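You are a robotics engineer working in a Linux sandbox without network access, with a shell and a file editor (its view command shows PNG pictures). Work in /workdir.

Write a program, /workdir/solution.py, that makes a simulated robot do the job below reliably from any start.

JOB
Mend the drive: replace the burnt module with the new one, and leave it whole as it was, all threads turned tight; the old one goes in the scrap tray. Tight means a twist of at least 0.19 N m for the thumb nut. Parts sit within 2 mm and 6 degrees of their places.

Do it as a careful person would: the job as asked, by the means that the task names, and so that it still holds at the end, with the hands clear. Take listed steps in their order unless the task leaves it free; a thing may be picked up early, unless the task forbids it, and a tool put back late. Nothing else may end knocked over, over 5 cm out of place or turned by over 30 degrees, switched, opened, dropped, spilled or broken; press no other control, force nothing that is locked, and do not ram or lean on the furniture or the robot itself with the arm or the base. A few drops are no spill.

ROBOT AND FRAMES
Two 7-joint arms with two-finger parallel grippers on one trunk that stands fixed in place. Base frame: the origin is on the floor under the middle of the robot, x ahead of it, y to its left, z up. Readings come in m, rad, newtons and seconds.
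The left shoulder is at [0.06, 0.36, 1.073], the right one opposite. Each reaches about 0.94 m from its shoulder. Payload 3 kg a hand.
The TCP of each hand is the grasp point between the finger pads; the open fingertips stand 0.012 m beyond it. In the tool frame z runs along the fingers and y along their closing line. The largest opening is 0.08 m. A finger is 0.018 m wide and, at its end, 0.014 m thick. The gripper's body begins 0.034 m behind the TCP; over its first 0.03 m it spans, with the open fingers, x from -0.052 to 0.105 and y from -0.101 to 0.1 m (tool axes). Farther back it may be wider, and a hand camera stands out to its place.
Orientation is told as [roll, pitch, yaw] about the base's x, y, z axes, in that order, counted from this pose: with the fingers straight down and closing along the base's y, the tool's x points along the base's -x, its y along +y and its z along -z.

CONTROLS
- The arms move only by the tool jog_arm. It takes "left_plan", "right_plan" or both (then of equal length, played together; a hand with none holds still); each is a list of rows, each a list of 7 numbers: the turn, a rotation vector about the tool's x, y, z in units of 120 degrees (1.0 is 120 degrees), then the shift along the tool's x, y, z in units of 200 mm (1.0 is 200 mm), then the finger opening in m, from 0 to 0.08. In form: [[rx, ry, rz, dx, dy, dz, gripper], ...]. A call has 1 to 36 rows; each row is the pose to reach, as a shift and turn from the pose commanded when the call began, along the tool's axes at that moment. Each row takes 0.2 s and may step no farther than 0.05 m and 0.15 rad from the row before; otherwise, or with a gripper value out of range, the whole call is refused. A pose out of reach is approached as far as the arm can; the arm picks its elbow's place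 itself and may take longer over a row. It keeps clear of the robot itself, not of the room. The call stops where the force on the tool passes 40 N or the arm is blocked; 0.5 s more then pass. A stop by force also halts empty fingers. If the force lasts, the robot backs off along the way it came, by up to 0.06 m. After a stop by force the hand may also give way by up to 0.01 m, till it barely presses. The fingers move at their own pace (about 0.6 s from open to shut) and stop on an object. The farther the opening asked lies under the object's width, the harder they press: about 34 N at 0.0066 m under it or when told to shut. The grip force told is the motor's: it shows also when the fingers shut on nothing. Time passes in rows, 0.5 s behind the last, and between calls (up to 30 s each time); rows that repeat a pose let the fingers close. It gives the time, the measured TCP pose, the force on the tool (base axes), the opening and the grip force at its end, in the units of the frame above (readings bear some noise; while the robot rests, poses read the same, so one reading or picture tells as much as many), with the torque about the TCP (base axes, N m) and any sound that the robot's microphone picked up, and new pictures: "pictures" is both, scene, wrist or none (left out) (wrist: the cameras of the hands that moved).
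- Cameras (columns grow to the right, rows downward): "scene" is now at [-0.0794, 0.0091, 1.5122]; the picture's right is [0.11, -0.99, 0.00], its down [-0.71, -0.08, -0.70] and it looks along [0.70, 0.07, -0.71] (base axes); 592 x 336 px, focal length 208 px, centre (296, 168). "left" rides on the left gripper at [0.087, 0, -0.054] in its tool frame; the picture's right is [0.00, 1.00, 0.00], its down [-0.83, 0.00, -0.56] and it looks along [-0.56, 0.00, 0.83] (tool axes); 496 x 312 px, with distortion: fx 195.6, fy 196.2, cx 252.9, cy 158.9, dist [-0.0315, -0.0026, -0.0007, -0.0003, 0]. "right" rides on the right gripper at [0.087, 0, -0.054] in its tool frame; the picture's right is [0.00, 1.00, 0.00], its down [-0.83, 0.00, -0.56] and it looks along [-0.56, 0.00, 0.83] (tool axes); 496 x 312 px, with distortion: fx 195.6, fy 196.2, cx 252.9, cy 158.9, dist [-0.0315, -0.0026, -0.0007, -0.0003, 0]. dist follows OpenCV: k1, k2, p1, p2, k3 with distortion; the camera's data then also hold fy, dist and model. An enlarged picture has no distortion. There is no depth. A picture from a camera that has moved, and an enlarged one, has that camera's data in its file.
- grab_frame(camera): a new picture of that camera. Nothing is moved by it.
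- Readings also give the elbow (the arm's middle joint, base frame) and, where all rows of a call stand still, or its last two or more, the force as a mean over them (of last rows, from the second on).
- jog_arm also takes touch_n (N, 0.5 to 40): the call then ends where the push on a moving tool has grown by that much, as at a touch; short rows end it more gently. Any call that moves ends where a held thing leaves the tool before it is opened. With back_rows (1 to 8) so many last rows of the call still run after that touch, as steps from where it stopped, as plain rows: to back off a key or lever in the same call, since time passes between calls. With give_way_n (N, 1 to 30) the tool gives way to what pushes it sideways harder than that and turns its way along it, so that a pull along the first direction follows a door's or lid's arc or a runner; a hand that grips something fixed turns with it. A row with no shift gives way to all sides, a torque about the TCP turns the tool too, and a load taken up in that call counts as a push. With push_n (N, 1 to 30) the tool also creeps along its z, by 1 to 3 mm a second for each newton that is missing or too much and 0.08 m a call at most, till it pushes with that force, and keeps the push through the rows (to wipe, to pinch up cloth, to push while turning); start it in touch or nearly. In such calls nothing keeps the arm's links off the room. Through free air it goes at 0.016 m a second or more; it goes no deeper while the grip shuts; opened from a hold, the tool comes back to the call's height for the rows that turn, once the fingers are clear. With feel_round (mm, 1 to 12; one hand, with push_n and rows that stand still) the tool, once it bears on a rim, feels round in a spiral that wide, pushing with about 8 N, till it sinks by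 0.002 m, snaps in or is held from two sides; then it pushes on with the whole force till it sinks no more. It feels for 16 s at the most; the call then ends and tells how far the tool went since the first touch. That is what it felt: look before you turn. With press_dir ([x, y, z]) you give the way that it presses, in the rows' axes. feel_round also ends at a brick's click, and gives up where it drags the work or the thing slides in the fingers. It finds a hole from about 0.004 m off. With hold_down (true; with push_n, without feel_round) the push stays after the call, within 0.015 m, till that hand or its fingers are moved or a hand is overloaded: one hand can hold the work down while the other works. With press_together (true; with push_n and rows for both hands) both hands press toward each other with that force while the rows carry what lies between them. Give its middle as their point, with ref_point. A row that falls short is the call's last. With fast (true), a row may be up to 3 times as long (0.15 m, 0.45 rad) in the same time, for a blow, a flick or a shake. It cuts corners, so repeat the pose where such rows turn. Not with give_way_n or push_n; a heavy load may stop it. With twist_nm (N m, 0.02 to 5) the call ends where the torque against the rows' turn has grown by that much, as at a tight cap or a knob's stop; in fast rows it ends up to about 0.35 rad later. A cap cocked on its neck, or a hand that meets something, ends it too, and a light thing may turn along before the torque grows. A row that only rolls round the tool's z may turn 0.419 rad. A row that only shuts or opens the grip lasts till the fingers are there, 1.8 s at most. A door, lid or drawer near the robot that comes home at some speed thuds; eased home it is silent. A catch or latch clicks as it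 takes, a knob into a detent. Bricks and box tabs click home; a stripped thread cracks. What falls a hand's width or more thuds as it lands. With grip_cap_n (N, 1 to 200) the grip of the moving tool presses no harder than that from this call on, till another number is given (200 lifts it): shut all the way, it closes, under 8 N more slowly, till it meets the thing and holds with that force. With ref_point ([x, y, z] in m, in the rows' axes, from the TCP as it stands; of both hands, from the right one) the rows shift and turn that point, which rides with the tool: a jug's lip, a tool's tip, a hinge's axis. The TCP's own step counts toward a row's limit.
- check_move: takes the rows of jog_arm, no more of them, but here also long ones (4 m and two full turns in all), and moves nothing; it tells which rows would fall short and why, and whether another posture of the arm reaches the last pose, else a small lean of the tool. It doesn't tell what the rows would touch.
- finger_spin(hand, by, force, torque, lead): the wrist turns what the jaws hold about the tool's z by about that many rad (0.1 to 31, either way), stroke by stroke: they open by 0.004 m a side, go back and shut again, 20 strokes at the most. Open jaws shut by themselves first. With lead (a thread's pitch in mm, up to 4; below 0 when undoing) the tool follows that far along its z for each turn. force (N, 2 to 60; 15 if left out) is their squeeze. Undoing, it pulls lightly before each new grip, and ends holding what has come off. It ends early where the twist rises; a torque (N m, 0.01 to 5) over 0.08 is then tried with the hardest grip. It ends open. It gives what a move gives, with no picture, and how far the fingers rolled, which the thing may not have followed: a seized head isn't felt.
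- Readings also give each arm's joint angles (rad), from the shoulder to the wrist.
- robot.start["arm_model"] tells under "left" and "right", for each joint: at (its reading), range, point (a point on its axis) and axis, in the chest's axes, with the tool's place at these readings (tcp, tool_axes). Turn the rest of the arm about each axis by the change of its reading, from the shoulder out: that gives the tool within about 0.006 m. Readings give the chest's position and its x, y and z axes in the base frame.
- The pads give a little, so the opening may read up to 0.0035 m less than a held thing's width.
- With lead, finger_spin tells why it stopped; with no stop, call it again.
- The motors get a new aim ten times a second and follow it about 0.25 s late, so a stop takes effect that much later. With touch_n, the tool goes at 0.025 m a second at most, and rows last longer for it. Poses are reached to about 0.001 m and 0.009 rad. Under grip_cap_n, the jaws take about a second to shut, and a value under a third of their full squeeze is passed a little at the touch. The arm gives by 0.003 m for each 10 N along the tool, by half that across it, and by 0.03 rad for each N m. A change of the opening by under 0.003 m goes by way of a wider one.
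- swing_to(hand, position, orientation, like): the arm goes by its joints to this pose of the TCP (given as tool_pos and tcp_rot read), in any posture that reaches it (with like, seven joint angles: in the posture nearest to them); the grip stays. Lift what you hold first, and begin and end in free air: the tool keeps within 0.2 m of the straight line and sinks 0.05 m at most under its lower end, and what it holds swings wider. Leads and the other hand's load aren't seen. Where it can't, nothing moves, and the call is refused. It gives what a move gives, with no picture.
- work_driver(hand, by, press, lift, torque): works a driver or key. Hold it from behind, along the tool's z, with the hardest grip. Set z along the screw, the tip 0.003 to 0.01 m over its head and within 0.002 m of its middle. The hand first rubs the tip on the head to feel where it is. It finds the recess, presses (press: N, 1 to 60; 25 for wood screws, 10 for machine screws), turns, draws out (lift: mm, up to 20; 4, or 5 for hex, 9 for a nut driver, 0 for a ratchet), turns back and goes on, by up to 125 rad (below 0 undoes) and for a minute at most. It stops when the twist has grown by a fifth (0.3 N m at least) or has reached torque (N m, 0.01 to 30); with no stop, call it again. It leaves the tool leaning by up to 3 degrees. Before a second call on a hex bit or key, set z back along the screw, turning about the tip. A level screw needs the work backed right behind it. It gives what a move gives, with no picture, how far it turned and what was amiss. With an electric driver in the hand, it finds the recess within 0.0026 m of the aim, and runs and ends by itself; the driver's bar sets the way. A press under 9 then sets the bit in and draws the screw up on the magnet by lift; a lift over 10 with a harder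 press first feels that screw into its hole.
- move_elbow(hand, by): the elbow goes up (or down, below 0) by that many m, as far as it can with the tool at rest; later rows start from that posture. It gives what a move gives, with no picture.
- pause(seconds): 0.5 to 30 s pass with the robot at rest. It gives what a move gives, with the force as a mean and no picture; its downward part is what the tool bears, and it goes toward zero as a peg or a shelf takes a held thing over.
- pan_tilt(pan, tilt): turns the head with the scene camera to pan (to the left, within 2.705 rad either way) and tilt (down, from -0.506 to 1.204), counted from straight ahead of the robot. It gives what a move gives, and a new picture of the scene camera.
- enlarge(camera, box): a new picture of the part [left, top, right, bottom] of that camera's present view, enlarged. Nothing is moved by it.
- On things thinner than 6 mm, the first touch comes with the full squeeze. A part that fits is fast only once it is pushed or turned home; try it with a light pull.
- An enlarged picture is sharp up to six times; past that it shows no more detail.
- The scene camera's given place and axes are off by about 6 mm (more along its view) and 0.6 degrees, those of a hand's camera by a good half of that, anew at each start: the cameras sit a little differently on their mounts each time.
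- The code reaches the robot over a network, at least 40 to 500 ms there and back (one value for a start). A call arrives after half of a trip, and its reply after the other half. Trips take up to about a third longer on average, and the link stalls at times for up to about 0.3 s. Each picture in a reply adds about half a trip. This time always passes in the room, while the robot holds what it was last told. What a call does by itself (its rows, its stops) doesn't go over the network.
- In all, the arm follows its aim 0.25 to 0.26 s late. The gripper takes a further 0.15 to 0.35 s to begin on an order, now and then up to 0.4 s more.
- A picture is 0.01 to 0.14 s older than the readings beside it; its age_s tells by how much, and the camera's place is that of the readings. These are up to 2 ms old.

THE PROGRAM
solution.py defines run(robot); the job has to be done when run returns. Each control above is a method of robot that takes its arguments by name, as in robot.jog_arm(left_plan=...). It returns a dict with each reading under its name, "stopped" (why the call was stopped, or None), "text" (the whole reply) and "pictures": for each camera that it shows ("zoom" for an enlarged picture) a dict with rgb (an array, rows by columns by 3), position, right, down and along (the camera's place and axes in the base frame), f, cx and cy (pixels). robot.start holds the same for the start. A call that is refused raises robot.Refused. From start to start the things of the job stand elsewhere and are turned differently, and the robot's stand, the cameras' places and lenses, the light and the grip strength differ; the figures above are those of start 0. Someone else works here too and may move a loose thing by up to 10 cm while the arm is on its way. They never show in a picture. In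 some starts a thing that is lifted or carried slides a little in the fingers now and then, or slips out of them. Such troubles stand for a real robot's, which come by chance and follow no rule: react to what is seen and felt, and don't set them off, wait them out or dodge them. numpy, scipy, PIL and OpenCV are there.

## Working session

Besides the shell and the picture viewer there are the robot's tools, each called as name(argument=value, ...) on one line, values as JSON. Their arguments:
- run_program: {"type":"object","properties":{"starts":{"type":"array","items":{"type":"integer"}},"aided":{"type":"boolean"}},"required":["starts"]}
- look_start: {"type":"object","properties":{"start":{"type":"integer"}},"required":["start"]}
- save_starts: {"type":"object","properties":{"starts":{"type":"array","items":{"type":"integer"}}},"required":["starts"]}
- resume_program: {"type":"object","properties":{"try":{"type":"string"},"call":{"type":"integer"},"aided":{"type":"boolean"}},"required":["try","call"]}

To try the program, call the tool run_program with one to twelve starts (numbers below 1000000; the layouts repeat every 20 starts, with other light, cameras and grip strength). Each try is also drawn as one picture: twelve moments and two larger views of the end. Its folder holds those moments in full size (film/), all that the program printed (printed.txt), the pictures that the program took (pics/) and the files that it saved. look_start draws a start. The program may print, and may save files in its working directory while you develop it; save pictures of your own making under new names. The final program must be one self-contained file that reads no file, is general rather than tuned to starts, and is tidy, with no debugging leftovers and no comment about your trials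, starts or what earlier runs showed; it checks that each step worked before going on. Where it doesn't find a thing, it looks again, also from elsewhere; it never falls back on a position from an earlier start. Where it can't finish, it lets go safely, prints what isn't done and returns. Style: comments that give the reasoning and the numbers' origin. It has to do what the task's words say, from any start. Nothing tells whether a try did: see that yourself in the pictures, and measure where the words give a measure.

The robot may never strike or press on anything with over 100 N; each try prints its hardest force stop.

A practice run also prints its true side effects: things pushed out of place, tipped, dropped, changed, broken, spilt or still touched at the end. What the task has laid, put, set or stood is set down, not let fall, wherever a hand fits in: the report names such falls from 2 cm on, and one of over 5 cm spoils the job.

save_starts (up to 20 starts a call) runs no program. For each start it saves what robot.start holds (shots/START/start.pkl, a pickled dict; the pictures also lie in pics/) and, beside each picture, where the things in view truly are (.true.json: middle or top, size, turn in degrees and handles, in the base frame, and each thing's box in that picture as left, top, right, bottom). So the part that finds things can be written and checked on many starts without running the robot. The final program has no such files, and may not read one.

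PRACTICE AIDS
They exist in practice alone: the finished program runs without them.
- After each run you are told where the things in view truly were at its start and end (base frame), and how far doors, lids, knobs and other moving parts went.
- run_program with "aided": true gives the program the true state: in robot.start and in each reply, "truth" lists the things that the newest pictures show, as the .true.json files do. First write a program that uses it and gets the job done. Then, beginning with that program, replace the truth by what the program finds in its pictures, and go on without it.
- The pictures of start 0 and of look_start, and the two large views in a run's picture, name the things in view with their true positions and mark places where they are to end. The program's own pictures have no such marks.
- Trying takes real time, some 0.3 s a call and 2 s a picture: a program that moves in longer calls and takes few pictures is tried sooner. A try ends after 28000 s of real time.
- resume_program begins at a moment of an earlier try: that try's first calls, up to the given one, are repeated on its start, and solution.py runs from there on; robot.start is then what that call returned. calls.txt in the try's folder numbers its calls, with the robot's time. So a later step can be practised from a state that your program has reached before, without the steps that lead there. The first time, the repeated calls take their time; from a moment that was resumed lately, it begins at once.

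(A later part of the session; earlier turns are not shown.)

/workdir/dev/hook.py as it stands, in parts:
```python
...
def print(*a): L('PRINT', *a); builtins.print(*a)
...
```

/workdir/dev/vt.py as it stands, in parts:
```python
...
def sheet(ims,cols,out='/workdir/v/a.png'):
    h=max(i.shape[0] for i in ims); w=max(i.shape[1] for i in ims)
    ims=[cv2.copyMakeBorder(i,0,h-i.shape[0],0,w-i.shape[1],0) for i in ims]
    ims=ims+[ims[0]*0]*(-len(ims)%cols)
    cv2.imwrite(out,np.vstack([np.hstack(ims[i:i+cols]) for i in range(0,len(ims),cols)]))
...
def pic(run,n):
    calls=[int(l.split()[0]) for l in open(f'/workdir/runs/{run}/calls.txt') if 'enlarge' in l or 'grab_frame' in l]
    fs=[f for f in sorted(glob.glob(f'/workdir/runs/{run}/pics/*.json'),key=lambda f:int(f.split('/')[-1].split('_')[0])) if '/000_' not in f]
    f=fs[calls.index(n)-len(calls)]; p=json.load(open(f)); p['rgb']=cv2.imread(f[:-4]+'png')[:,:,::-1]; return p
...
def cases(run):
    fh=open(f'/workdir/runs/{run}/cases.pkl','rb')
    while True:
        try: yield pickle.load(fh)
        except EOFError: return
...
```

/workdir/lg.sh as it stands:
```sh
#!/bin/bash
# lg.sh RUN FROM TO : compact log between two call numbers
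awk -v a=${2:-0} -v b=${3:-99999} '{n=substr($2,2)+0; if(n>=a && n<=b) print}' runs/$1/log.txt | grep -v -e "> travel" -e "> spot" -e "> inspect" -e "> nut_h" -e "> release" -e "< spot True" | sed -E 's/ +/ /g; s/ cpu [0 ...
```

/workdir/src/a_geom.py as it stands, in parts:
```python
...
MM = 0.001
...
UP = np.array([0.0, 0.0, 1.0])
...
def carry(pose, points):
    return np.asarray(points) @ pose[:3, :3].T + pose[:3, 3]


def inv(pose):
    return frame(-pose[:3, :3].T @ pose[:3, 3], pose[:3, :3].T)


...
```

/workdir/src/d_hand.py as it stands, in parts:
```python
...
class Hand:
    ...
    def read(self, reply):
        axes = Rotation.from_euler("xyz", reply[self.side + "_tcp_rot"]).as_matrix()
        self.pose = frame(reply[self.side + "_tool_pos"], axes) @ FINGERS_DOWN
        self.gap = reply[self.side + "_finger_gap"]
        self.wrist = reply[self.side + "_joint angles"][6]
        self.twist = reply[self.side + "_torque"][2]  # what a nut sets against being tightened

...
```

```bash
cd /workdir; ./lg.sh 027_start5 68 78 | cut -c1-175; echo ...; ./lg.sh 027_start5 412 470 | awk '!/match/ || $5>0.35' | grep -v -e "> lift" -e "> line_up" -e "> set_down" -e "> park"| cut -c1-165
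```

```text
203.4 #68 jog n13 rz-4.71 d [-0. -0. -0.7] g20.5 -> [743.1 172.9 842.2] j7 1.33 gap 24.0 F [-0.3, -0.7, 0.5] Tz 0.05 
207.2 #69 jog n13 rz4.71 d [0. 0. 0.] g35.0 -> [743.1 173.6 843.] j7 -2.96 gap 34.8 F [0.1, -0.8, -0.7] Tz -0.01 
210.8 #70 jog n13 rz-4.71 d [-0. -0. -0.7] g20.5 -> [743.4 173.8 843.3] j7 1.33 gap 23.9 F [-0.9, -1.3, 1.3] Tz 0.05 
214.6 #71 jog n13 rz4.71 d [0. 0. 0.] g35.0 -> [744.4 173.3 843.4] j7 -2.96 gap 34.6 F [0.3, -0.2, 0.4] Tz 0.05 
218.6 #72 jog n13 rz-4.71 d [-0. -0. -0.7] g20.5 -> [743. 172.9 844.1] j7 1.34 gap 24.0 F [-2.8, -0.8, 0.7] Tz 0.01 
222.8 #73 jog n13 rz4.71 d [0. 0. 0.] g35.0 -> [743.5 173.8 843.2] j7 -2.97 gap 34.9 F [0.3, -0.1, -0.5] Tz 0.0 
226.7 #74 jog n13 rz-4.71 d [-0. -0. -0.7] g20.5 -> [743.7 173.8 844.2] j7 1.33 gap 23.8 F [0.8, -0.3, 0.1] Tz 0.0 
228.7 #75 jog n6 rz-0.00 d [0. -0. -5.] g20.5 {'touch_n': 3.5} -> [743.5 174.1 848.9] j7 1.33 gap 23.8 F [-0.4, -1.1, -0.9] Tz 0.03 
230.1 #76 jog n1 rz0.00 d [0. 0. 0.] g0.0 -> [743.5 174.1 848.7] j7 1.33 gap 23.7 F [1.0, -0.2, -0.3] Tz -0.01 
230.1 #76 > lift
232.6 #77 jog n4 rz-0.00 d [0.1 -0. -17.8] g0.0 {'touch_n': 6} -> [743.5 173.6 866.6] j7 1.33 gap 0.0 F [0.8, -0.3, -0.5] Tz 0.0 STOP stopped in row 4 (left hand): the held th
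232.6 #77 !! TROUBLE the second nut slipped out of the fingers
232.6 #77 PRINT Trying again, as the second nut slipped out of the fingers.
232.6 #77 > recover
234.2 #78 jog n1 rz0.00 d [0. 0. 0.] g35.0 -> [743.5 173.6 866.6] j7 1.33 gap 35.1 F [-0.2, 0.5, 0.0] Tz 0.0 
...
1025.5 #413 jog n21 rz-2.10 d [0.8 -1.4 2.3] g80.0 -> [640.3 166.5 803.4] j7 -0.19 gap 80.0 F [-0.2, 0.0, 0.4] Tz 0.01 
1030.6 #415 jog n19 rz-2.10 d [0.4 -1.9 -7.4] g80.0 -> [637.3 165.4 810.6] j7 1.77 gap 80.0 F [-0.2, 0.6, -0.5] Tz -0.01 
1030.6 #416 match m167_416_first_nut 0.66 n261 e7.5 (637.4 166.0 739.6 y78.0 t0.3) ERR [-0.6 1. 0.1] y-15.0 tilt 0
1030.6 #416 < confirm True (637.4 166.0 739.6 y78.0 t0.3) ERR [-0.6 1. 0.1] y-15.0 tilt 0
1030.6 #416 > take first nut
1039.1 #417 jog n5 rz0.39 d [0.3 -0.3 27.] g38.5 -> [637.6 165.9 784.2] j7 1.42 gap 38.1 F [0.1, 0.0, -0.4] Tz 0.02 
1040.3 #418 jog n2 rz0.00 d [-0. 0.2 10.5] g38.5 -> [637.6 166. 773.7] j7 1.43 gap 38.1 F [-0.5, 0.1, 0.0] Tz 0.03 
1042.1 #419 jog n5 rz0.00 d [0. 0.1 18.1] g38.5 {'touch_n': 10} -> [637.4 165.8 755.2] j7 1.43 gap 38.1 F [-0.6, 0.3, -0.3] Tz -0.01 
1043.5 #420 jog n1 rz0.00 d [0. 0. 0.] g20.5 -> [637.5 165.9 755.2] j7 1.43 gap 24.3 F [-0.5, 0.4, -1.1] Tz -0.03 
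1044.7 #421 jog n1 rz0.00 d [0. 0. 0.] g0.0 -> [637.5 165.9 755.3] j7 1.43 gap 23.7 F [-0.5, 0.2, 0.2] Tz 0.0 
1046.4 #422 jog n4 rz0.00 d [0.2 0. -17.] g0.0 {'touch_n': 6} -> [637.7 166. 772.5] j7 1.42 gap 23.7 F [-1.0, -0.2, -0.8] Tz -0.02 
1046.4 #423 match m168_423_first_nut 0.65 n77 e4.0 (637.0 165.7 757.7 y77.6 t0.7) ERR [-1. -0.4 0.2] y-16.4 tilt 0
1046.4 #423 < held True first nut tool off grip [-1.1 0.1 1.2] [0. 1.1 0.] ERR [-1. -0.4 0.2] y-16.4 tilt 0
1049.8 #424 jog n10 rz-0.61 d [-55.3 -109.6 -92.4] g0.0 -> [744.1 103.5 864.6] j7 1.85 gap 23.4 F [-0.9, 0.5, -0.4] Tz 0.01 
1049.8 #425 match m169_425_first_nut 0.70 n73 e4.2 (743.4 102.1 849.7 y112.7 t0.8) ERR [-0.6 -0.8 1.2] y-22.3 tilt 1
1049.8 #425 < held True first nut tool off grip [-1.8 0. 1.5] [0. -1.1 -0.] ERR [-0.6 -0.8 1.2] y-22.3 tilt 1
1049.8 #426 match m170_426_drive 0.60 n978 e12.4 (742.9 139.1 740.0 y-89.2 t0.0) ERR [-0.1 1.1 0.] y-0.2 tilt 0
1053.1 #427 jog n2 rz0.00 d [-1.1 0.4 12.3] g0.0 -> [744.5 104.9 852.3] j7 1.86 gap 23.4 F [-0.4, -0.3, 0.2] Tz 0.05 
1053.1 #427 !! TROUBLE the first nut has slid in the fingers
1053.1 #427 PRINT Trying again, as the first nut has slid in the fingers.
1053.1 #427 > recover
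1054.5 #428 jog n3 rz-0.00 d [0. 0. -12.8] g0.0 {'touch_n': 6} -> [744.3 105.4 864.4] j7 1.85 gap 23.4 F [-0.5, -0.3, -0.8] Tz 0.0 
1057.2 #429 jog n8 rz-0.00 d [103.1 4.4 92.1] g0.0 -> [700.8 11.4 773.2] j7 2.03 gap 23.4 F [0.0, 0.6, 0.9] Tz -0.01 
1057.2 #430 match m171_430_first_nut 0.70 n74 e4.3 (700.0 9.8 759.1 y112.8 t0.5) ERR [-1. -1.3 1.6] y21.8 tilt 2
1057.2 #430 < held True first nut tool off grip [-1.9 -0. 1.6] [-0. -0.8 -0.] ERR [-1. -1.3 1.6] y21.8 tilt 2
1061.1 #431 jog n12 rz0.00 d [0.2 0.1 23.1] g0.0 {'touch_n': 5} -> [700.7 11.2 755.6] j7 2.03 gap 23.4 F [-0.5, 0.7, 1.0] Tz 0.01 TOUCH12ged by as muc 
1062.5 #432 jog n1 rz0.00 d [0. 0. 0.] g34.4 -> [700.7 11.2 755.5] j7 2.03 gap 34.4 F [-0.5, -0.5, 0.6] Tz 0.0 
1064.2 #433 jog n4 rz-0.00 d [-0.4 -0.1 -30.1] g34.4 -> [700.7 11.1 785.3] j7 2.02 gap 34.4 F [0.3, -1.1, 0.9] Tz 0.02 
1064.2 #433 > screw_on first nut
1064.2 #433 > start_nut first nut
1064.2 #433 > pick first nut
1065.9 #434 jog n2 rz0.00 d [1.5 0. -19.7] g80.0 -> [700.2 9.6 805.8] j7 2.00 gap 79.7 F [0.2, -0.6, 0.4] Tz -0.01 
1065.9 #435 match m172_435_first_nut 0.71 n88 e4.8 (700.7 11.2 740.0 y112.7 t0.0) ERR [-0.3 0.2 0.5] y21.7 tilt 0
1065.9 #435 > take first nut
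1068.4 #436 jog n2 rz0.00 d [-1.1 0. 22.] g38.5 -> [700.7 10.7 783.9] j7 2.00 gap 38.9 F [0.7, -0.2, -0.1] Tz -0.01 
1069.4 #437 jog n1 rz-0.01 d [-0.5 0.2 9.9] g38.5 -> [699.8 10.7 774.] j7 2.01 gap 38.9 F [-0.2, -0.7, 0.0] Tz 0.01 
1070.5 #438 jog n1 rz0.00 d [-0.8 -0.6 0.] g38.5 -> [701.4 11.6 773.4] j7 2.01 gap 38.9 F [0.1, -0.3, -0.7] Tz 0.0 
1071.5 #439 jog n1 rz0.00 d [0.6 0.5 -0.6] g38.5 -> [700.3 10.6 774.3] j7 2.01 gap 38.9 F [-0.4, 0.0, -0.5] Tz -0.02 
1073.3 #440 jog n5 rz0.00 d [-0.7 -0.2 18.3] g38.5 {'touch_n': 10} -> [701. 12.2 755.1] j7 2.00 gap 38.9 F [-0.9, 0.5, 1.0] Tz 0.03 
1074.3 #441 jog n1 rz-0.00 d [1. -0.1 -0.9] g38.5 -> [700.9 11.2 757.1] j7 2.02 gap 38.9 F [-0.7, 0.0, -0.9] Tz -0.01 
1075.7 #442 jog n1 rz0.00 d [0. 0. 0.] g20.5 -> [700.6 10.9 756.7] j7 2.02 gap 23.7 F [0.7, 0.3, -0.4] Tz -0.01 
1077.0 #443 jog n1 rz0.00 d [0. 0. 0.] g0.0 -> [700.6 10.9 756.7] j7 2.02 gap 23.3 F [0.0, -0.8, 0.5] Tz 0.0 
1078.6 #444 jog n4 rz-0.00 d [-0. -0.1 -17.] g0.0 {'touch_n': 6} -> [700.6 10.9 773.] j7 2.02 gap 23.3 F [-0.2, -0.5, -0.4] Tz 0.03 
1078.6 #445 match m173_445_first_nut 0.67 n71 e3.9 (700.1 9.5 757.9 y112.8 t1.3) ERR [-0.8 -1.3 1.4] y-22.2 tilt 0
1078.6 #445 < held True first nut tool off grip [-1.6 0.1 0.7] [0. -1.6 -0.] ERR [-0.8 -1.3 1.4] y-22.2 tilt 0
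1082.0 #446 jog n9 rz0.00 d [-103.5 -4.8 -91.1] g0.0 -> [743.5 104.7 865.1] j7 1.84 gap 23.3 F [0.4, 0.0, 0.2] Tz 0.01 
1082.0 #447 match m174_447_first_nut 0.66 n71 e3.9 (743.0 103.6 849.8 y112.7 t1.7) ERR [-0.9 -1.2 1.3] y-22.3 tilt 0
1082.0 #447 < held True first nut tool off grip [-1.4 -0. 0.6] [0. -1.8 -0.] ERR [-0.9 -1.2 1.3] y-22.3 tilt 0
1082.0 #448 match m175_448_drive 0.60 n985 e12.6 (742.9 139.1 740.0 y-89.2 t0.0) ERR [-0.1 1.1 0.] y-0.2 tilt 0
1085.2 #449 jog n2 rz0.00 d [0.1 -0.4 12.3] g0.0 -> [744.1 104.1 852.8] j7 1.85 gap 23.3 F [-0.4, -0.9, -1.0] Tz 0.01 
1086.3 #450 jog n1 rz0.00 d [-0.8 0.3 -0.1] g0.0 -> [744.1 106.2 852.5] j7 1.84 gap 23.3 F [-0.2, 0.5, -1.1] Tz 0.03 
1087.3 #451 jog n1 rz0.00 d [1.1 -0.5 -0.4] g0.0 -> [744.4 103.9 853.3] j7 1.84 gap 23.3 F [0.7, -0.4, 0.1] Tz 0.04 
1087.3 #451 !! TROUBLE the first nut has slid in the fingers
1087.3 #451 PRINT Trying again, as the first nut has slid in the fingers.
1087.3 #451 > recover
1088.7 #452 jog n3 rz-0.00 d [-0.1 -0.1 -12.8] g0.0 {'touch_n': 6} -> [744.7 104.1 866.1] j7 1.84 gap 23.3 F [0.1, 0.4, -0.2] Tz 0.01 
1091.4 #453 jog n8 rz0.00 d [103.1 5.2 92.1] g0.0 -> [701.6 10.7 773.6] j7 2.01 gap 23.3 F [-0.7, -0.4, -0.6] Tz -0.03 
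1091.4 #454 match m176_454_first_nut 0.71 n70 e4.3 (701.0 10.3 758.6 y112.4 t0.6) ERR [-1. -0.8 1.1] y22.4 tilt 2
1091.4 #454 < held True first nut tool off grip [-1.2 -0. 0.5] [0. -1.4 0.] ERR [-1. -0.8 1.1] y22.4 tilt 2
1095.2 #455 jog n12 rz0.00 d [1.3 0.7 22.6] g0.0 {'touch_n': 5} -> [700.1 10.7 756.9] j7 2.03 gap 23.3 F [1.3, 1.3, 0.5] Tz -0.01 TOUCH12ged by as muc 
1096.8 #456 jog n1 rz0.00 d [0. 0. 0.] g34.3 -> [699.8 10.9 756.9] j7 2.02 gap 34.4 F [-0.4, -0.4, -0.6] Tz -0.03 
1098.5 #457 jog n4 rz-0.01 d [-0.7 -0.5 -30.] g34.3 -> [699.8 11.5 786.7] j7 2.02 gap 34.4 F [-0.4, 0.3, 0.1] Tz 0.02 
1098.5 #457 > screw_on first nut
1098.5 #457 > start_nut first nut
1098.5 #457 > pick first nut
1100.2 #458 jog n2 rz0.01 d [1.5 -0.5 -18.3] g80.0 -> [700.2 9.8 804.7] j7 2.00 gap 79.7 F [-0.3, 0.2, -0.2] Tz 0.0 
1100.2 #459 match m177_459_first_nut 0.71 n86 e4.7 (700.1 12.2 740.0 y112.2 t0.0) ERR [0.1 0.2 0.5] y22.2 tilt 0
1100.2 #459 > take first nut
1102.5 #460 jog n2 rz-0.00 d [-1.7 1.2 20.9] g38.5 -> [699. 11.7 784.3] j7 2.00 gap 38.0 F [0.9, 0.5, 0.2] Tz -0.03 
1103.8 #461 jog n2 rz-0.00 d [-0.8 -0.9 10.3] g38.5 -> [700.8 11.1 774.1] j7 2.00 gap 38.0 F [-0.1, 0.1, 0.1] Tz -0.02 
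1104.8 #462 jog n1 rz0.01 d [-0.7 1. 0.1] g38.5 -> [700.1 12.8 773.4] j7 2.00 gap 38.0 F [0.3, -0.5, 0.4] Tz 0.02 
1105.8 #463 jog n1 rz-0.00 d [0.6 -0.3 -0.6] g38.5 -> [700.2 11.9 774.1] j7 2.00 gap 38.0 F [-0.3, -0.6, -0.2] Tz 0.0 
1107.7 #464 jog n5 rz-0.00 d [-0.1 0.1 18.1] g38.5 {'touch_n': 10} -> [700.2 11.9 756.3] j7 2.00 gap 38.0 F [-0.4, -0.4, 0.8] Tz -0.03 
1109.1 #465 jog n1 rz0.00 d [0. 0. 0.] g20.5 -> [700.2 12. 756.2] j7 2.00 gap 23.7 F [-1.1, -0.9, -0.2] Tz 0.01 
1110.3 #466 jog n1 rz0.00 d [0. 0. 0.] g0.0 -> [700.2 12. 756.2] j7 2.00 gap 23.4 F [0.8, -0.3, 0.3] Tz 0.01 
1111.9 #467 jog n4 rz0.00 d [0.1 0. -17.] g0.0 {'touch_n': 6} -> [699.9 11.9 772.7] j7 2.00 gap 13.4 F [-0.5, 0.8, 0.9] Tz -0.03 
1111.9 #467 !! TROUBLE the first nut slipped out of the fingers
1111.9 #467 PRINT Trying again, as the first nut slipped out of the fingers.
1111.9 #467 > recover
1113.4 #468 jog n1 rz0.00 d [0. 0. 0.] g35.0 -> [699.9 11.9 772.8] j7 2.00 gap 34.6 F [-0.8, -0.2, 1.0] Tz 0.0 
1115.0 #469 jog n4 rz0.00 d [0.1 0. -30.] g35.0 -> [700.9 12.5 803.] j7 1.99 gap 34.6 F [-0.1, -0.3, 0.1] Tz 0.0 
1115.0 #469 > screw_on first nut
1115.0 #469 > start_nut first nut
1115.0 #469 > pick first nut
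1115.0 #469 > seek first nut
1119.8 #470 jog n20 rz2.23 d [-16.8 24.4 -137.1] g35.0 -> [684.6 36.9 940.5] j7 -0.14 gap 34.6 F [-0.3, -0.2, 0.0] Tz 0.0 
```

```bash
cd /workdir; cat > dev/t24.py <<'E'
exec(open('/workdir/dev/vt.py').read())
import collections
for run in sorted(glob.glob('runs/02[6-9]_*')):
    run=run[5:]; D=collections.defaultdict(list)
    for c in cases(run):
        if c['things'][c['thing']][0]=='hand' and c['truth'] and c['fit'][0]>0.42:
            name=c['name'].split('_',2)[2]; h={'nut':15,'module':14,'sink':24,'fan':15,'guard':10}[name.split('_')[-1]]*MM
            est=carry(inv(c['hand']),carry(c['fit'][2],UP*h/2)); tru=carry(inv(c['hand']),np.array(c['truth']['centre'])+UP*(0.0004 if 'nut' in name else 0))
            D[name.split('_')[-1]].append(np.r_[tru,est-tru]*1e3)
    print(run,' | '.join('%s n%d e%s'%(k,len(v),np.round(np.mean(v,0)[3:],1)) for k,v in D.items()))
    print('      nut true x,z:',' '.join('%.1f,%.1f'%(a[0],a[2]) for a in D['nut']))
E
python dev/t24.py; grep -h "< mount" runs/02[67]*/log.txt | sed -E 's/ +/ /g' | cut -c1-150
```

```text
026_start19 nut n3 e[ 0.3 -0.4  0.1]
      nut true x,z: -0.5,9.2 0.1,8.5 0.4,8.5
026_start3 nut n9 e[ 0.8 -0.4 -0.1] | guard n4 e[ 0.1 -0.3 -0.3] | fan n4 e[-0.4 -0.2  0.3] | sink n4 e[ 0.2  0.1 -0.2] | module n6 e[-0.2 -0.3 -0.1]
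      nut true x,z: -1.0,6.9 -1.5,7.3 -0.2,8.3 0.4,8.2 -0.4,7.2 -0.7,7.2 -1.1,7.1 -1.0,8.7 -0.5,8.3
026_start5 nut n4 e[ 0.3  0.1 -0.5] | guard n2 e[ 0.2 -0.5 -0.1] | fan n2 e[-0.2  0.2  0.6] | sink n2 e[ 0.7  0.2 -0.1] | module n2 e[ 0.1  0.5 -0.2]
      nut true x,z: 1.2,7.4 0.4,6.8 0.9,7.6 0.7,7.6
026_start6 nut n4 e[ 0.1  0.3 -0.3] | guard n2 e[-0.4  0.5  0.4] | fan n2 e[-1.   0.7  0.2] | sink n2 e[-0.1  0.3 -0.1] | module n2 e[ 0.3  0.5 -0. ]
      nut true x,z: -0.3,7.2 0.2,7.3 -0.5,8.1 -1.0,8.1
027_start0 nut n1 e[-0.2  0.   0.7]
      nut true x,z: 0.7,7.5
027_start19 nut n18 e[ 0.7 -0.2  0.2] | guard n8 e[-0.6 -0.2  0. ] | fan n4 e[-1.  -0.1  0.6] | sink n5 e[ 0.3 -0.1 -0.2] | module n5 e[-0.8 -0.3  0.3]
      nut true x,z: -0.1,8.5 0.1,7.8 -0.1,9.3 -0.4,9.0 1.7,9.0 -5.4,10.3 -5.0,10.5 -0.5,7.3 -0.2,7.7 0.3,7.4 0.4,7.7 -0.3,7.9 -0.9,7.7 -0.5,7.6 -1.1,7.2 -0.4,7.1 -0.5,7.4 -0.9,8.3
027_start5 nut n21 e[ 1.   0.2 -0.7] | guard n13 e[ 0.3 -0.1 -0.4] | fan n4 e[-0.2 -0.4  0.5] | sink n4 e[ 1.4  0.2 -0.3] | module n7 e[-1.6  0.3  0. ]
      nut true x,z: 0.4,6.7 0.4,6.4 0.4,8.2 0.1,7.7 -0.1,7.2 1.0,7.8 0.4,8.2 0.3,8.8 0.2,8.8 0.3,8.7 0.3,8.7 0.3,8.5 1.3,8.8 0.6,8.8 0.1,7.8 -0.4,8.4 0.1,7.6 0.3,7.5 0.5,7.5 0.5,7.9 -0.0,8.0
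027_start8 nut n16 e[-0.5 -0.3  0.4] | guard n4 e[-0.6  0.1 -0.2] | fan n6 e[-1.  -0.4  0.2] | sink n5 e[-0.1 -0.6 -0.1] | module n5 e[-0.4 -0.4  0.1]
      nut true x,z: -0.1,8.2 0.5,8.0 -0.2,7.2 -4.6,7.3 -5.2,7.3 -1.7,9.5 -0.1,9.4 -0.9,8.9 -0.2,8.2 -0.1,7.5 -0.7,7.8 0.6,7.9 0.1,8.2 0.7,7.9 0.0,6.9 -0.6,7.5
 42.0 #12 < mount [-0.5 -0.5 -1.3] [-0.16 0.12 -0.06] (774.2 65.2 740.0 y-160.4 t0.0) ERR [ 0.2 -0.8 0. ] y0.6 tilt 0
 41.9 #12 < mount [ 2.4 0.3 -0.9] [ 0.35 -0.14 0.62] (767.9 137.9 740.0 y-128.6 t0.0) ERR [-0.1 -0.1 0. ] y0.4 tilt 0
 41.4 #12 < mount [-0.2 1.4 2.4] [-0.03 0.05 0.31] (744.3 137.7 740.0 y-90.1 t0.0) ERR [-0.7 0.7 0. ] y-0.1 tilt 0
 40.7 #12 < mount [4.6 6.2 2.7] [-0.26 -0.21 -0.2 ] (667.2 54.0 740.0 y-159.6 t0.0) ERR [ 0.2 -0. 0. ] y0.4 tilt 0
 44.7 #12 < mount [ 1.4 -1. -2.6] [ 0.08 -0.01 0.41] (812.0 94.5 740.0 y-139.6 t0.0) ERR [ 0. -0.5 0. ] y0.4 tilt 0
 41.9 #12 < mount [-0.6 -0.6 -1.3] [-0.16 0.11 0.03] (774.3 65.2 740.0 y-160.5 t0.0) ERR [ 0.3 -0.8 0. ] y0.5 tilt 0
 45.2 #12 < mount [-0.2 1.1 2.3] [-0.1 0.01 0.23] (744.4 137.7 740.0 y-90.0 t0.0) ERR [-0.6 0.7 0. ] y-0.0 tilt 0
 44.7 #12 < mount [ 1.6 1.1 -6.4] [-0.04 -0.21 0.45] (769.8 65.0 740.0 y-123.2 t0.0) ERR [-0.2 0. 0. ] y-0.2 tilt 0
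```

```bash
cd /workdir; ./lg.sh 027_start19 370 374 | cut -c1-175; echo ...; ./lg.sh 027_start19 408 422 | grep -v -e "> " -e "match" | cut -c1-165; echo ...; ./lg.sh 027_start19 436 480 | grep -v -e "> " -e "match.*nut" | cut -c1-165
```

```text
781.4 #370 jog n1 rz0.00 d [0. 0. 0.] g20.5 -> [641.6 10.4 756.8] j7 -0.62 gap 23.3 F [-0.1, 1.1, 0.3] Tz -0.03 
782.2 #371 jog n1 rz0.00 d [0. 0. 0.] g0.0 -> [641.6 10.4 756.8] j7 -0.62 gap 23.5 F [0.5, 0.0, 0.6] Tz 0.04 
782.2 #371 > lift
783.6 #372 jog n4 rz-0.00 d [-0.1 -0.4 -17.] g0.0 {'touch_n': 6} -> [640.9 9.3 773.] j7 -0.62 gap 23.5 F [-0.4, -0.5, -0.7] Tz 0.03 
783.6 #373 match m128_373_first_nut 0.67 n77 e4.1 (640.3 11.2 757.2 y47.2 t1.9) ERR [-0.6 0.1 0.7] y-20.8 tilt 1
783.6 #373 < held True first nut tool off grip [-1.5 0.2 -0.3] [0.1 -1.8 -0.] ERR [-0.6 0.1 0.7] y-20.8 tilt 1
786.9 #374 jog n26 rz-2.65 d [48.5 84.9 -94.7] g0.0 -> [671.7 29.9 839.8] j7 0.13 gap 0.0 F [-1.2, -0.8, 0.5] Tz 0.04 STOP stopped in row 12 (left hand): the held thing left t
786.9 #374 !! TROUBLE the first nut slipped out of the fingers
786.9 #374 PRINT Trying again, as the first nut slipped out of the fingers.
786.9 #374 > recover
...
860.1 #411 < held True first nut tool off grip [-0.3 -0. 0.2] [-0. 0.9 -0.] ERR [-0.4 -0.8 -0.6] y21.1 tilt 0
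863.4 #413 < held True first nut tool off grip [-1.6 0.1 1.3] [0. -1.2 -0.] ERR [-0.4 -1.9 0.9] y21.1 tilt 1
867.6 #418 < held True first nut tool off grip [-1.3 0.1 1.1] [0. -1.1 -0.] ERR [-0.4 -1.1 0.4] y21.0 tilt 1
871.6 #422 !! TROUBLE the first nut has slid in the fingers
871.6 #422 PRINT Trying again, as the first nut has slid in the fingers.
...
892.6 #440 < held True first nut tool off grip [-0.4 0.1 1.1] [0. -1. -0.] ERR [-0.2 -0.8 0.9] y22.1 tilt 0
895.5 #442 < held True first nut tool off grip [-0.5 0.1 1.2] [0. -1.3 -0.] ERR [-0.3 -1.6 0.8] y22.1 tilt 0
895.5 #443 match m154_443_drive 0.61 n1203 e14.3 (758.8 72.2 740.0 y-159.9 t0.0) ERR [0.8 -0.8 0.] y0.1 tilt 0
903.7 #446 !! TROUBLE the first nut doesn't take the thread
903.7 #446 PRINT Trying again, as the first nut doesn't take the thread.
907.3 #449 < held True first nut tool off grip [-0.4 0.1 1.1] [-0. -1.5 0.] ERR [0.7 -1. 0.6] y21.9 tilt 1
923.7 #462 < held True first nut tool off grip [0.6 -0. 0.5] [-0. -1.4 0.] ERR [0.5 -0.6 -0.5] y21.9 tilt 0
934.1 #465 < held True first nut tool off grip [-0.2 0.1 1.] [0. -1.7 -0.] ERR [0.2 -1.1 0.] y-22.3 tilt 0
934.1 #466 match m159_466_drive 0.61 n1218 e14.3 (758.7 72.5 740.0 y-159.9 t0.0) ERR [0.7 -0.5 0.] y0.1 tilt 0
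947.8 #472 match m160_472_drive 0.59 n1116 e13.1 (759.0 72.6 740.0 y-159.9 t0.0) ERR [0. -0.4 0.] y0.1 tilt 0
947.8 #472 < nut_height 0.0050634889461325105 (725.5 60.1 828.1 y153.9 t0.0) ERR [0.5 0.1 -0.4] y-22.1 tilt 0
958.0 #477 match m162_477_drive 0.57 n1125 e12.5 (758.7 72.3 740.0 y-160.1 t0.0) ERR [0.7 -0.7 0.] y-0.1 tilt 0
958.0 #477 < nut_height 0.004168766387874778 (725.1 60.1 827.2 y153.1 t0.0) ERR [1.1 0.1 -0.3] y22.1 tilt 0
```

```bash
cd /workdir; ./lg.sh 027_start0 54 145 | grep -v -e "jog" | awk '!/match/ || $5>0.38' | cut -c1-150 | head -50; ls runs/027_start0/*first_nut*.jpg | head -30 | tr '\n' ' '
```

```text
147.3 #54 INJECT drop first nut (698.1 82.4 836.6 y63.0 t0.5)
150.0 #56 !! TROUBLE the first nut slipped out of the fingers
150.0 #56 PRINT Trying again, as the first nut slipped out of the fingers.
150.0 #56 > recover
152.7 #58 > unscrew first nut
152.7 #58 > set_aside first nut
152.7 #58 > pick first nut
152.7 #58 > seek first nut
157.2 #60 match m029_60_drive 0.68 n1192 e16.5 (777.5 106.7 740.0 y-139.5 t0.0) ERR [-0.5 0.7 0.] y0.5 tilt 0
157.2 #60 match m030_60_scrap_tray 0.64 n241 e6.8 (670.8 -48.6 740.0 y44.4 t0.0) ERR [-1.2 1.4 0.5] y-0.6 tilt 0
157.2 #61 > confirm first nut
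177.2 #67 < confirm False (699.5 81.8 848.8 y63.0 t0.5) ERR [-105.5 -48.3 26.3] y-22.0 tilt 0
177.2 #67 > confirm first nut
193.9 #73 match m043_73_first_nut 0.42 n50 e1.6 (705.2 99.0 756.1 y-179.8 t152.6) ERR [-103.3 -31.1 -80.5] y5.2 tilt 0
193.9 #73 < confirm False (699.5 81.8 848.8 y63.0 t0.5) ERR [-105.5 -48.3 26.3] y-22.0 tilt 0
205.8 #76 match m044_76_drive 0.70 n1087 e16.4 (777.7 106.4 740.0 y-139.6 t0.0) ERR [-0.3 0.4 0.] y0.4 tilt 0
205.8 #76 match m045_76_scrap_tray 0.56 n274 e6.0 (671.1 -49.7 740.0 y44.8 t0.0) ERR [-0.9 0.3 0.5] y-0.2 tilt 0
220.3 #80 match m057_80_drive 0.69 n1076 e16.0 (777.5 106.8 740.0 y-139.5 t0.0) ERR [-0.5 0.8 0.] y0.5 tilt 0
220.3 #80 match m058_80_scrap_tray 0.69 n167 e6.4 (669.2 -50.8 740.0 y44.9 t0.0) ERR [-2.8 -0.8 0.5] y-0.1 tilt 0
220.3 #81 > confirm first nut
238.0 #87 < confirm False (699.5 81.8 848.8 y63.0 t0.5) ERR [-105.5 -48.3 26.3] y-22.0 tilt 0
238.0 #87 > confirm first nut
255.3 #93 < confirm False (699.5 81.8 848.8 y63.0 t0.5) ERR [-105.5 -48.3 26.3] y-22.0 tilt 0
255.3 #93 > confirm first nut
272.4 #99 < confirm False (699.5 81.8 848.8 y63.0 t0.5) ERR [-105.5 -48.3 26.3] y-22.0 tilt 0
281.0 #101 match m073_101_drive 0.61 n976 e12.7 (777.3 106.4 740.0 y-139.7 t0.0) ERR [-0.7 0.4 0.] y0.3 tilt 0
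281.0 #101 match m074_101_scrap_tray 0.71 n138 e6.0 (668.8 -49.9 740.0 y43.9 t0.0) ERR [-3.2 0.1 0.5] y-1.1 tilt 0
281.0 #101 match m078_101_first_nut 0.41 n37 e1.3 (742.0 76.3 835.9 y102.1 t90.0) ERR [-55.7 -52.1 5.9] y17.1 tilt 0
281.0 #101 > confirm first nut
298.7 #107 < confirm False (699.5 81.8 848.8 y63.0 t0.5) ERR [-105.5 -48.3 26.3] y-22.0 tilt 0
309.2 #109 match m081_109_drive 0.64 n889 e13.2 (778.3 106.6 740.0 y-139.8 t0.0) ERR [0.3 0.6 0.] y0.2 tilt 0
309.2 #109 match m082_109_scrap_tray 0.61 n226 e6.2 (671.0 -48.4 740.0 y45.5 t0.0) ERR [-1. 1.6 0.5] y0.5 tilt 0
309.2 #109 > confirm first nut
326.6 #115 < confirm False (699.5 81.8 848.8 y63.0 t0.5) ERR [-105.5 -48.3 26.3] y-22.0 tilt 0
326.6 #115 > confirm first nut
343.4 #121 < confirm False (699.5 81.8 848.8 y63.0 t0.5) ERR [-105.5 -48.3 26.3] y-22.0 tilt 0
350.5 #123 match m090_123_drive 0.72 n1200 e17.8 (777.0 106.8 740.0 y-139.7 t0.0) ERR [-1. 0.8 0.] y0.3 tilt 0
350.5 #123 match m091_123_scrap_tray 0.59 n172 e5.1 (670.5 -49.7 740.0 y44.8 t0.0) ERR [-1.5 0.3 0.5] y-0.2 tilt 0
350.5 #123 > confirm first nut
367.6 #129 < confirm False (699.5 81.8 848.8 y63.0 t0.5) ERR [-105.5 -48.3 26.3] y-22.0 tilt 0
372.8 #131 match m098_131_drive 0.60 n647 e10.2 (778.7 107.0 740.0 y-139.3 t0.0) ERR [0.7 1. 0.] y0.7 tilt 0
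372.8 #131 match m099_131_scrap_tray 0.54 n271 e5.6 (671.7 -49.2 740.0 y45.0 t0.0) ERR [-0.3 0.8 0.5] y-0.0 tilt 0
372.8 #131 > confirm first nut
391.0 #137 < confirm False (699.5 81.8 848.8 y63.0 t0.5) ERR [-105.5 -48.3 26.3] y-22.0 tilt 0
391.0 #137 > confirm first nut
408.9 #143 match m106_143_first_nut 0.45 n42 e1.6 (761.6 77.1 772.9 y43.8 t57.5) ERR [-38.6 -48.8 -53.1] y3.8 tilt 0
408.9 #143 < confirm True (761.6 77.1 772.9 y35.1 t57.5) ERR [-38.6 -48.8 -53.1] y-4.9 tilt 0
408.9 #143 > loose_grip first nut
408.9 #143 !! TROUBLE there is no room for the fingers round the first nut
408.9 #143 PRINT Trying again, as there is no room for the fingers round the first nut.
runs/027_start0/m027_25_first_nut.jpg runs/027_start0/m028_53_first_nut.jpg runs/027_start0/m031_60_first_nut.jpg runs/027_start0/m032_60_first_nut.jpg runs/027_start0/m033_60_first_nut.jpg runs/027_start0/m034_60_first_nut.jpg runs/027_start0/m035_60_first_nut.jpg runs/027_start0/m036_61_first_nut.jpg runs/027_start0/m037_61_first_nut.jpg runs/027_start0/m038_61_first_nut.jpg runs/027_start0/m040_61_first_nut.jpg runs/027_start0/m041_61_first_nut.jpg runs/027_start0/m042_67_first_nut.jpg runs/027_start0/m043_73_first_nut.jpg runs/027_start0/m052_77_first_nut.jpg runs/027_start0/m059_80_first_nut.jpg runs/027_start0/m060_80_first_nut.jpg runs/027_start0/m061_80_first_nut.jpg runs/027_start0/m063_80_first_nut.jpg runs/027_start0/m064_81_first_nut.jpg runs/027_start0/m065_81_first_nut.jpg runs/027_start0/m067_81_first_nut.jpg runs/027_start0/m068_81_first_nut.jpg runs/027_start0/m069_81_first_nut.jpg runs/027_start0/m070_87_first_nut.jpg runs/027_start0/m071_93_first_nut.jpg runs/027_start0/m072_99_first_nut.jpg runs/027_start0/m078_101_first_nut.jpg runs/027_start0/m079_101_first_nut.jpg runs/027_start0/m080_107_first_nut.jpg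 
```

```bash
cd /workdir; cat > /tmp/p.py <<'E'
exec(open('/workdir/dev/vt.py').read())
ims=[cv2.resize(pic('027_start0',n)['rgb'][:,:,::-1],None,fx=1.3,fy=1.3) for n in (60,61,76,80)]
sheet(ims,2,'/tmp/a.png')
E
python /tmp/p.py; ./lg.sh 027_start19 443 446 | cut -c1-175;  ./lg.sh 027_start19 466 472 | grep jog | cut -c1-175
```

```text
895.5 #443 match m154_443_drive 0.61 n1203 e14.3 (758.8 72.2 740.0 y-159.9 t0.0) ERR [0.8 -0.8 0.] y0.1 tilt 0
898.0 #444 jog n2 rz0.00 d [-1. -0.3 12.9] g0.0 -> [725.9 60.9 852.] j7 1.44 gap 23.4 F [-0.7, -1.4, -0.3] Tz -0.01 
899.7 #445 jog n6 rz-0.01 d [0.4 0.2 8.7] g0.0 {'touch_n': 5} -> [726.9 59.9 849.2] j7 1.44 gap 23.4 F [-0.3, 0.4, 0.1] Tz -0.03 TOUCH5ged by as much 
903.7 #446 jog n16 rz4.71 d [0. 0. 0.] g0.0 {'push_n': 4} -> [725.5 60. 846.5] j7 -2.88 gap 23.4 F [-1.4, -0.6, -1.5] Tz 0.01 
903.7 #446 !! TROUBLE the first nut doesn't take the thread
903.7 #446 PRINT Trying again, as the first nut doesn't take the thread.
903.7 #446 > recover
903.7 #446 > lift
936.7 #467 jog n2 rz0.01 d [-1.2 0.5 11.9] g0.0 -> [725. 61.3 853.5] j7 1.44 gap 23.1 F [-0.3, -0.6, 0.1] Tz 0.02 
937.5 #468 jog n1 rz-0.00 d [0.3 -0.6 1.] g0.0 -> [725.3 61.2 852.7] j7 1.44 gap 23.1 F [1.0, -0.1, -0.2] Tz 0.07 
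939.8 #469 jog n7 rz0.00 d [0.3 -0.3 9.2] g0.0 {'touch_n': 5} -> [724.4 60. 844.2] j7 1.44 gap 23.1 F [0.2, 0.6, 0.4] Tz -0.02 TOUCH7ged by as much 
943.8 #470 jog n16 rz4.71 d [0. 0. 0.] g0.0 {'push_n': 4} -> [724.9 59.9 843.7] j7 -2.88 gap 23.1 F [-1.6, 0.6, 5.1] Tz -0.03 
947.8 #471 jog n13 rz-4.71 d [-0. -0. -0.] g35.0 -> [725.9 59.7 842.1] j7 1.44 gap 35.0 F [0.2, -0.6, 0.9] Tz -0.03 
```

View /tmp/a.png

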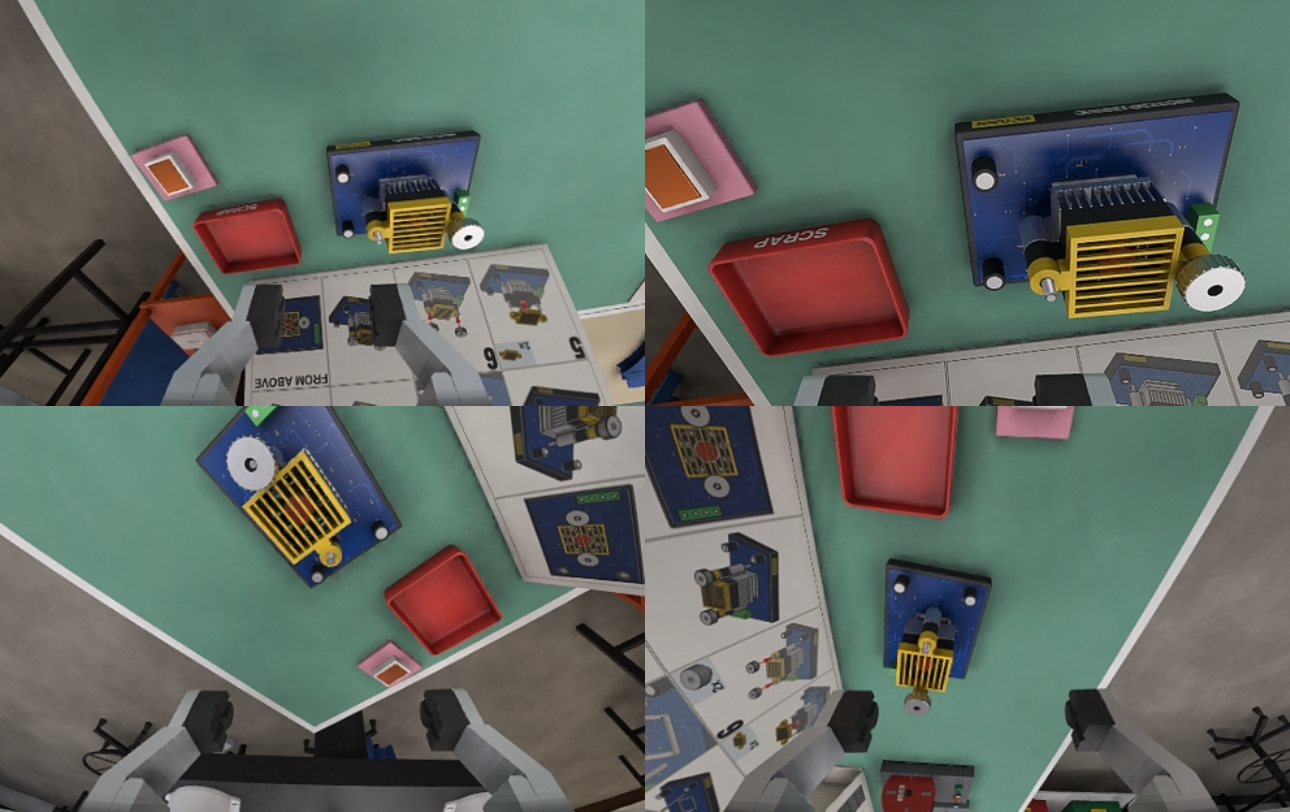

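```bash
cd /workdir; ./lg.sh 027_start19 104 131 | grep -v -e "> " | cut -c1-165; echo; ./lg.sh 027_start8 46 125 | grep -v -e "jog" -e "> lift" -e "> set_d" -e "> park" | awk '!/match/ || ($5>0.45 && /nut/)' | cut -c1-150 | head -50;  ./lg.sh 027_start8 100 105 | grep jog | cut -c1-165
```

```text
266.9 #107 match m033_107_drive 0.68 n1190 e16.7 (758.5 72.6 740.0 y-159.9 t0.0) ERR [0.5 -0.4 0.] y0.1 tilt 0
266.9 #107 match m034_107_finger_guard 0.81 n481 e13.3 (758.6 72.5 813.0 y-160.0 t0.0) ERR [0.6 -0.5 0.] y0.0 tilt 0
280.8 #116 !! TROUBLE the finger guard doesn't come free
280.8 #116 PRINT Trying again, as the finger guard doesn't come free.
284.4 #120 match m035_120_drive 0.63 n1181 e14.9 (759.3 72.8 740.0 y-159.9 t0.0) ERR [1.3 -0.2 0.] y0.1 tilt 0
284.4 #120 match m036_120_finger_guard 0.81 n482 e13.4 (758.7 72.3 812.5 y-159.8 t0.3) ERR [0.7 0.2 -0.5] y0.2 tilt 0
295.7 #129 match m037_129_finger_guard 0.75 n466 e11.9 (759.5 72.4 851.1 y-159.6 t0.4) ERR [0.5 -0.6 0.1] y0.4 tilt 0
295.7 #129 < held True finger guard tool off grip [0.2 0.1 0.8] [-0.2 0.6 -0.] ERR [0.5 -0.6 0.1] y0.4 tilt 0
299.4 #131 match m038_131_finger_guard 0.74 n466 e11.7 (568.3 -29.0 760.7 y-159.8 t5.0) ERR [0.9 -0.2 -0.3] y0.2 tilt 5
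299.4 #131 < held True finger guard tool off grip [0.3 0.1 0.8] [-0.2 0.6 -0.] ERR [0.9 -0.2 -0.3] y0.2 tilt 5

144.9 #46 !! TROUBLE the first nut slipped out of the fingers
144.9 #46 PRINT Trying again, as the first nut slipped out of the fingers.
144.9 #46 > recover
148.2 #48 > unscrew first nut
148.2 #48 > set_aside first nut
148.2 #48 > pick first nut
148.2 #48 > seek first nut
153.0 #50 match m030_50_first_nut 0.65 n82 e4.1 (733.4 -70.3 755.0 y-180.0 t180.0) ERR [-0.6 0.7 0.5] y14.0 tilt 180
153.0 #51 match m036_51_first_nut 0.68 n125 e5.3 (733.5 -70.7 755.0 y180.0 t180.0) ERR [-0.5 0.3 0.5] y14.0 tilt 180
153.0 #51 > confirm first nut
176.3 #57 match m041_57_first_nut 0.62 n370 e8.1 (733.9 -70.7 755.3 y-150.0 t179.3) ERR [-0.1 0.2 0.8] y-1.0 tilt 180
176.3 #57 < confirm True (733.9 -70.7 755.3 y74.0 t179.3) ERR [-0.1 0.2 0.8] y-2.0 tilt 180
176.3 #57 > loose_grip first nut
176.3 #57 < loose (732.9 -69.9 754.9 y141.5 t170.0) lean -10 w 24.5 rest 2.00
176.3 #57 > take first nut
194.4 #64 match m042_64_first_nut 0.63 n111 e4.5 (733.8 -70.7 772.9 y74.0 t179.7) ERR [-0.2 0.3 1.4] y1.0 tilt 180
194.4 #64 < held True first nut tool off grip [1.4 0.9 15.3] [33.2 -166.8 2.9] ERR [-0.2 0.3 1.4] y1.0 tilt 180
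198.6 #66 match m043_66_first_nut 0.66 n113 e4.9 (619.6 -58.2 773.6 y73.9 t174.6) ERR [0.1 0.2 0.1] y0.9 tilt 175
198.6 #66 < held True first nut tool off grip [0.8 0.8 15.9] [33.1 -166.5 3.] ERR [0.1 0.2 0.1] y0.9 tilt 175
207.7 #70 > seek first nut
213.3 #72 match m047_72_first_nut 0.59 n91 e3.7 (620.2 -59.9 755.0 y180.0 t180.0) ERR [-0.8 0.1 0.5] y17.0 tilt 180
213.3 #73 match m051_73_first_nut 0.68 n122 e5.3 (620.2 -60.3 754.4 y74.0 t179.7) ERR [-0.8 -0.3 -0.1] y1.0 tilt 180
213.3 #73 match m052_73_first_nut 0.69 n124 e5.5 (620.2 -60.1 755.0 y180.0 t180.0) ERR [-0.8 -0.1 0.5] y17.0 tilt 180
213.3 #73 > confirm first nut
235.5 #79 match m056_79_first_nut 0.64 n365 e8.4 (620.3 -60.6 755.4 y-0.0 t179.7) ERR [-0.7 -0.6 0.9] y17.0 tilt 180
235.5 #79 < confirm True (620.3 -60.6 755.4 y73.9 t179.7) ERR [-0.7 -0.6 0.9] y0.9 tilt 180
235.5 #79 > loose_grip first nut
235.5 #79 < loose (618.3 -60.0 756.3 y164.0 t130.0) lean -50 w 24.5 rest 1.20
235.5 #79 > take first nut
253.8 #86 match m057_86_first_nut 0.79 n97 e5.8 (619.7 -59.3 771.0 y73.9 t179.2) ERR [-0.2 0.7 -1.5] y0.9 tilt 180
253.8 #86 < held True first nut tool off grip [2.1 0.3 18.6] [0. -130.3 -0.] ERR [-0.2 0.7 -1.5] y0.9 tilt 180
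265.1 #89 match m058_89_first_nut 0.67 n97 e4.7 (555.3 18.8 772.6 y-151.6 t102.8) ERR [-1.2 0.4 -0.] y-0.6 tilt 100
265.1 #89 < held True first nut tool off grip [2.5 0.3 16.4] [0. -132.7 -0.] ERR [-1.2 0.4 -0.] y-0.6 tilt 100
273.1 #92 > seek first nut
275.2 #94 match m062_94_first_nut 0.57 n79 e3.3 (551.9 14.6 752.9 y-60.2 t90.0) ERR [-1.4 1.1 0.9] y0.8 tilt 90
275.2 #95 match m066_95_first_nut 0.51 n105 e3.2 (552.5 14.7 753.5 y28.7 t87.1) ERR [-0.7 1.3 1.9] y-0.3 tilt 90
275.2 #95 match m067_95_first_nut 0.46 n108 e2.7 (552.6 14.7 752.9 y-61.4 t90.0) ERR [-0.8 1.1 0.9] y-0.4 tilt 90
275.2 #95 > confirm first nut
296.5 #101 match m069_101_first_nut 0.57 n263 e5.9 (552.4 13.9 752.3 y-149.3 t90.9) ERR [-1. 0.4 0.2] y1.7 tilt 90
296.5 #101 < confirm True (552.4 13.9 752.3 y-149.3 t90.9) ERR [-1. 0.4 0.2] y1.7 tilt 90
296.5 #101 > loose_grip first nut
296.5 #101 < loose (560.5 -0.8 760.8 y-61.4 t125.0) lean -55 w 24.5 rest 0.10
296.5 #101 > take first nut
312.2 #105 !! TROUBLE the hand doesn't get to its place
312.2 #105 PRINT Trying again, as the hand doesn't get to its place.
312.2 #105 > recover
315.4 #107 > unscrew first nut
315.4 #107 > set_aside first nut
315.4 #107 > pick first nut
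315.4 #107 > seek first nut
296.5 #100 jog n19 rz2.10 d [0.6 0.4 0.2] g80.0 -> [555.8 8.4 815.4] j7 -2.40 gap 80.2 F [0.5, -0.1, 0.2] Tz -0.02 
308.7 #102 jog n23 rz-2.22 d [8.1 6.6 21.3] g38.5 -> [559.6 -0.8 795.1] j7 -0.36 gap 38.5 F [0.0, 0.1, -0.4] Tz 0.01 
309.8 #103 jog n2 rz-0.02 d [-9.1 0.8 6.1] g38.5 -> [5.592e+02 -1.000e-01 7.926e+02] j7 -0.36 gap 38.5 F [-0.2, -0.3, 0.0] Tz 0.04 
311.1 #104 jog n1 rz-0.02 d [-7.6 0.8 3.9] g38.5 -> [5.587e+02 -3.000e-01 7.921e+02] j7 -0.35 gap 38.5 F [-0.6, 0.1, 1.2] Tz 0.02 
312.2 #105 jog n1 rz-0.01 d [-7.2 1.3 3.6] g38.5 -> [5.586e+02 7.000e-01 7.908e+02] j7 -0.35 gap 38.5 F [0.1, 0.4, -0.7] Tz -0.01 
```

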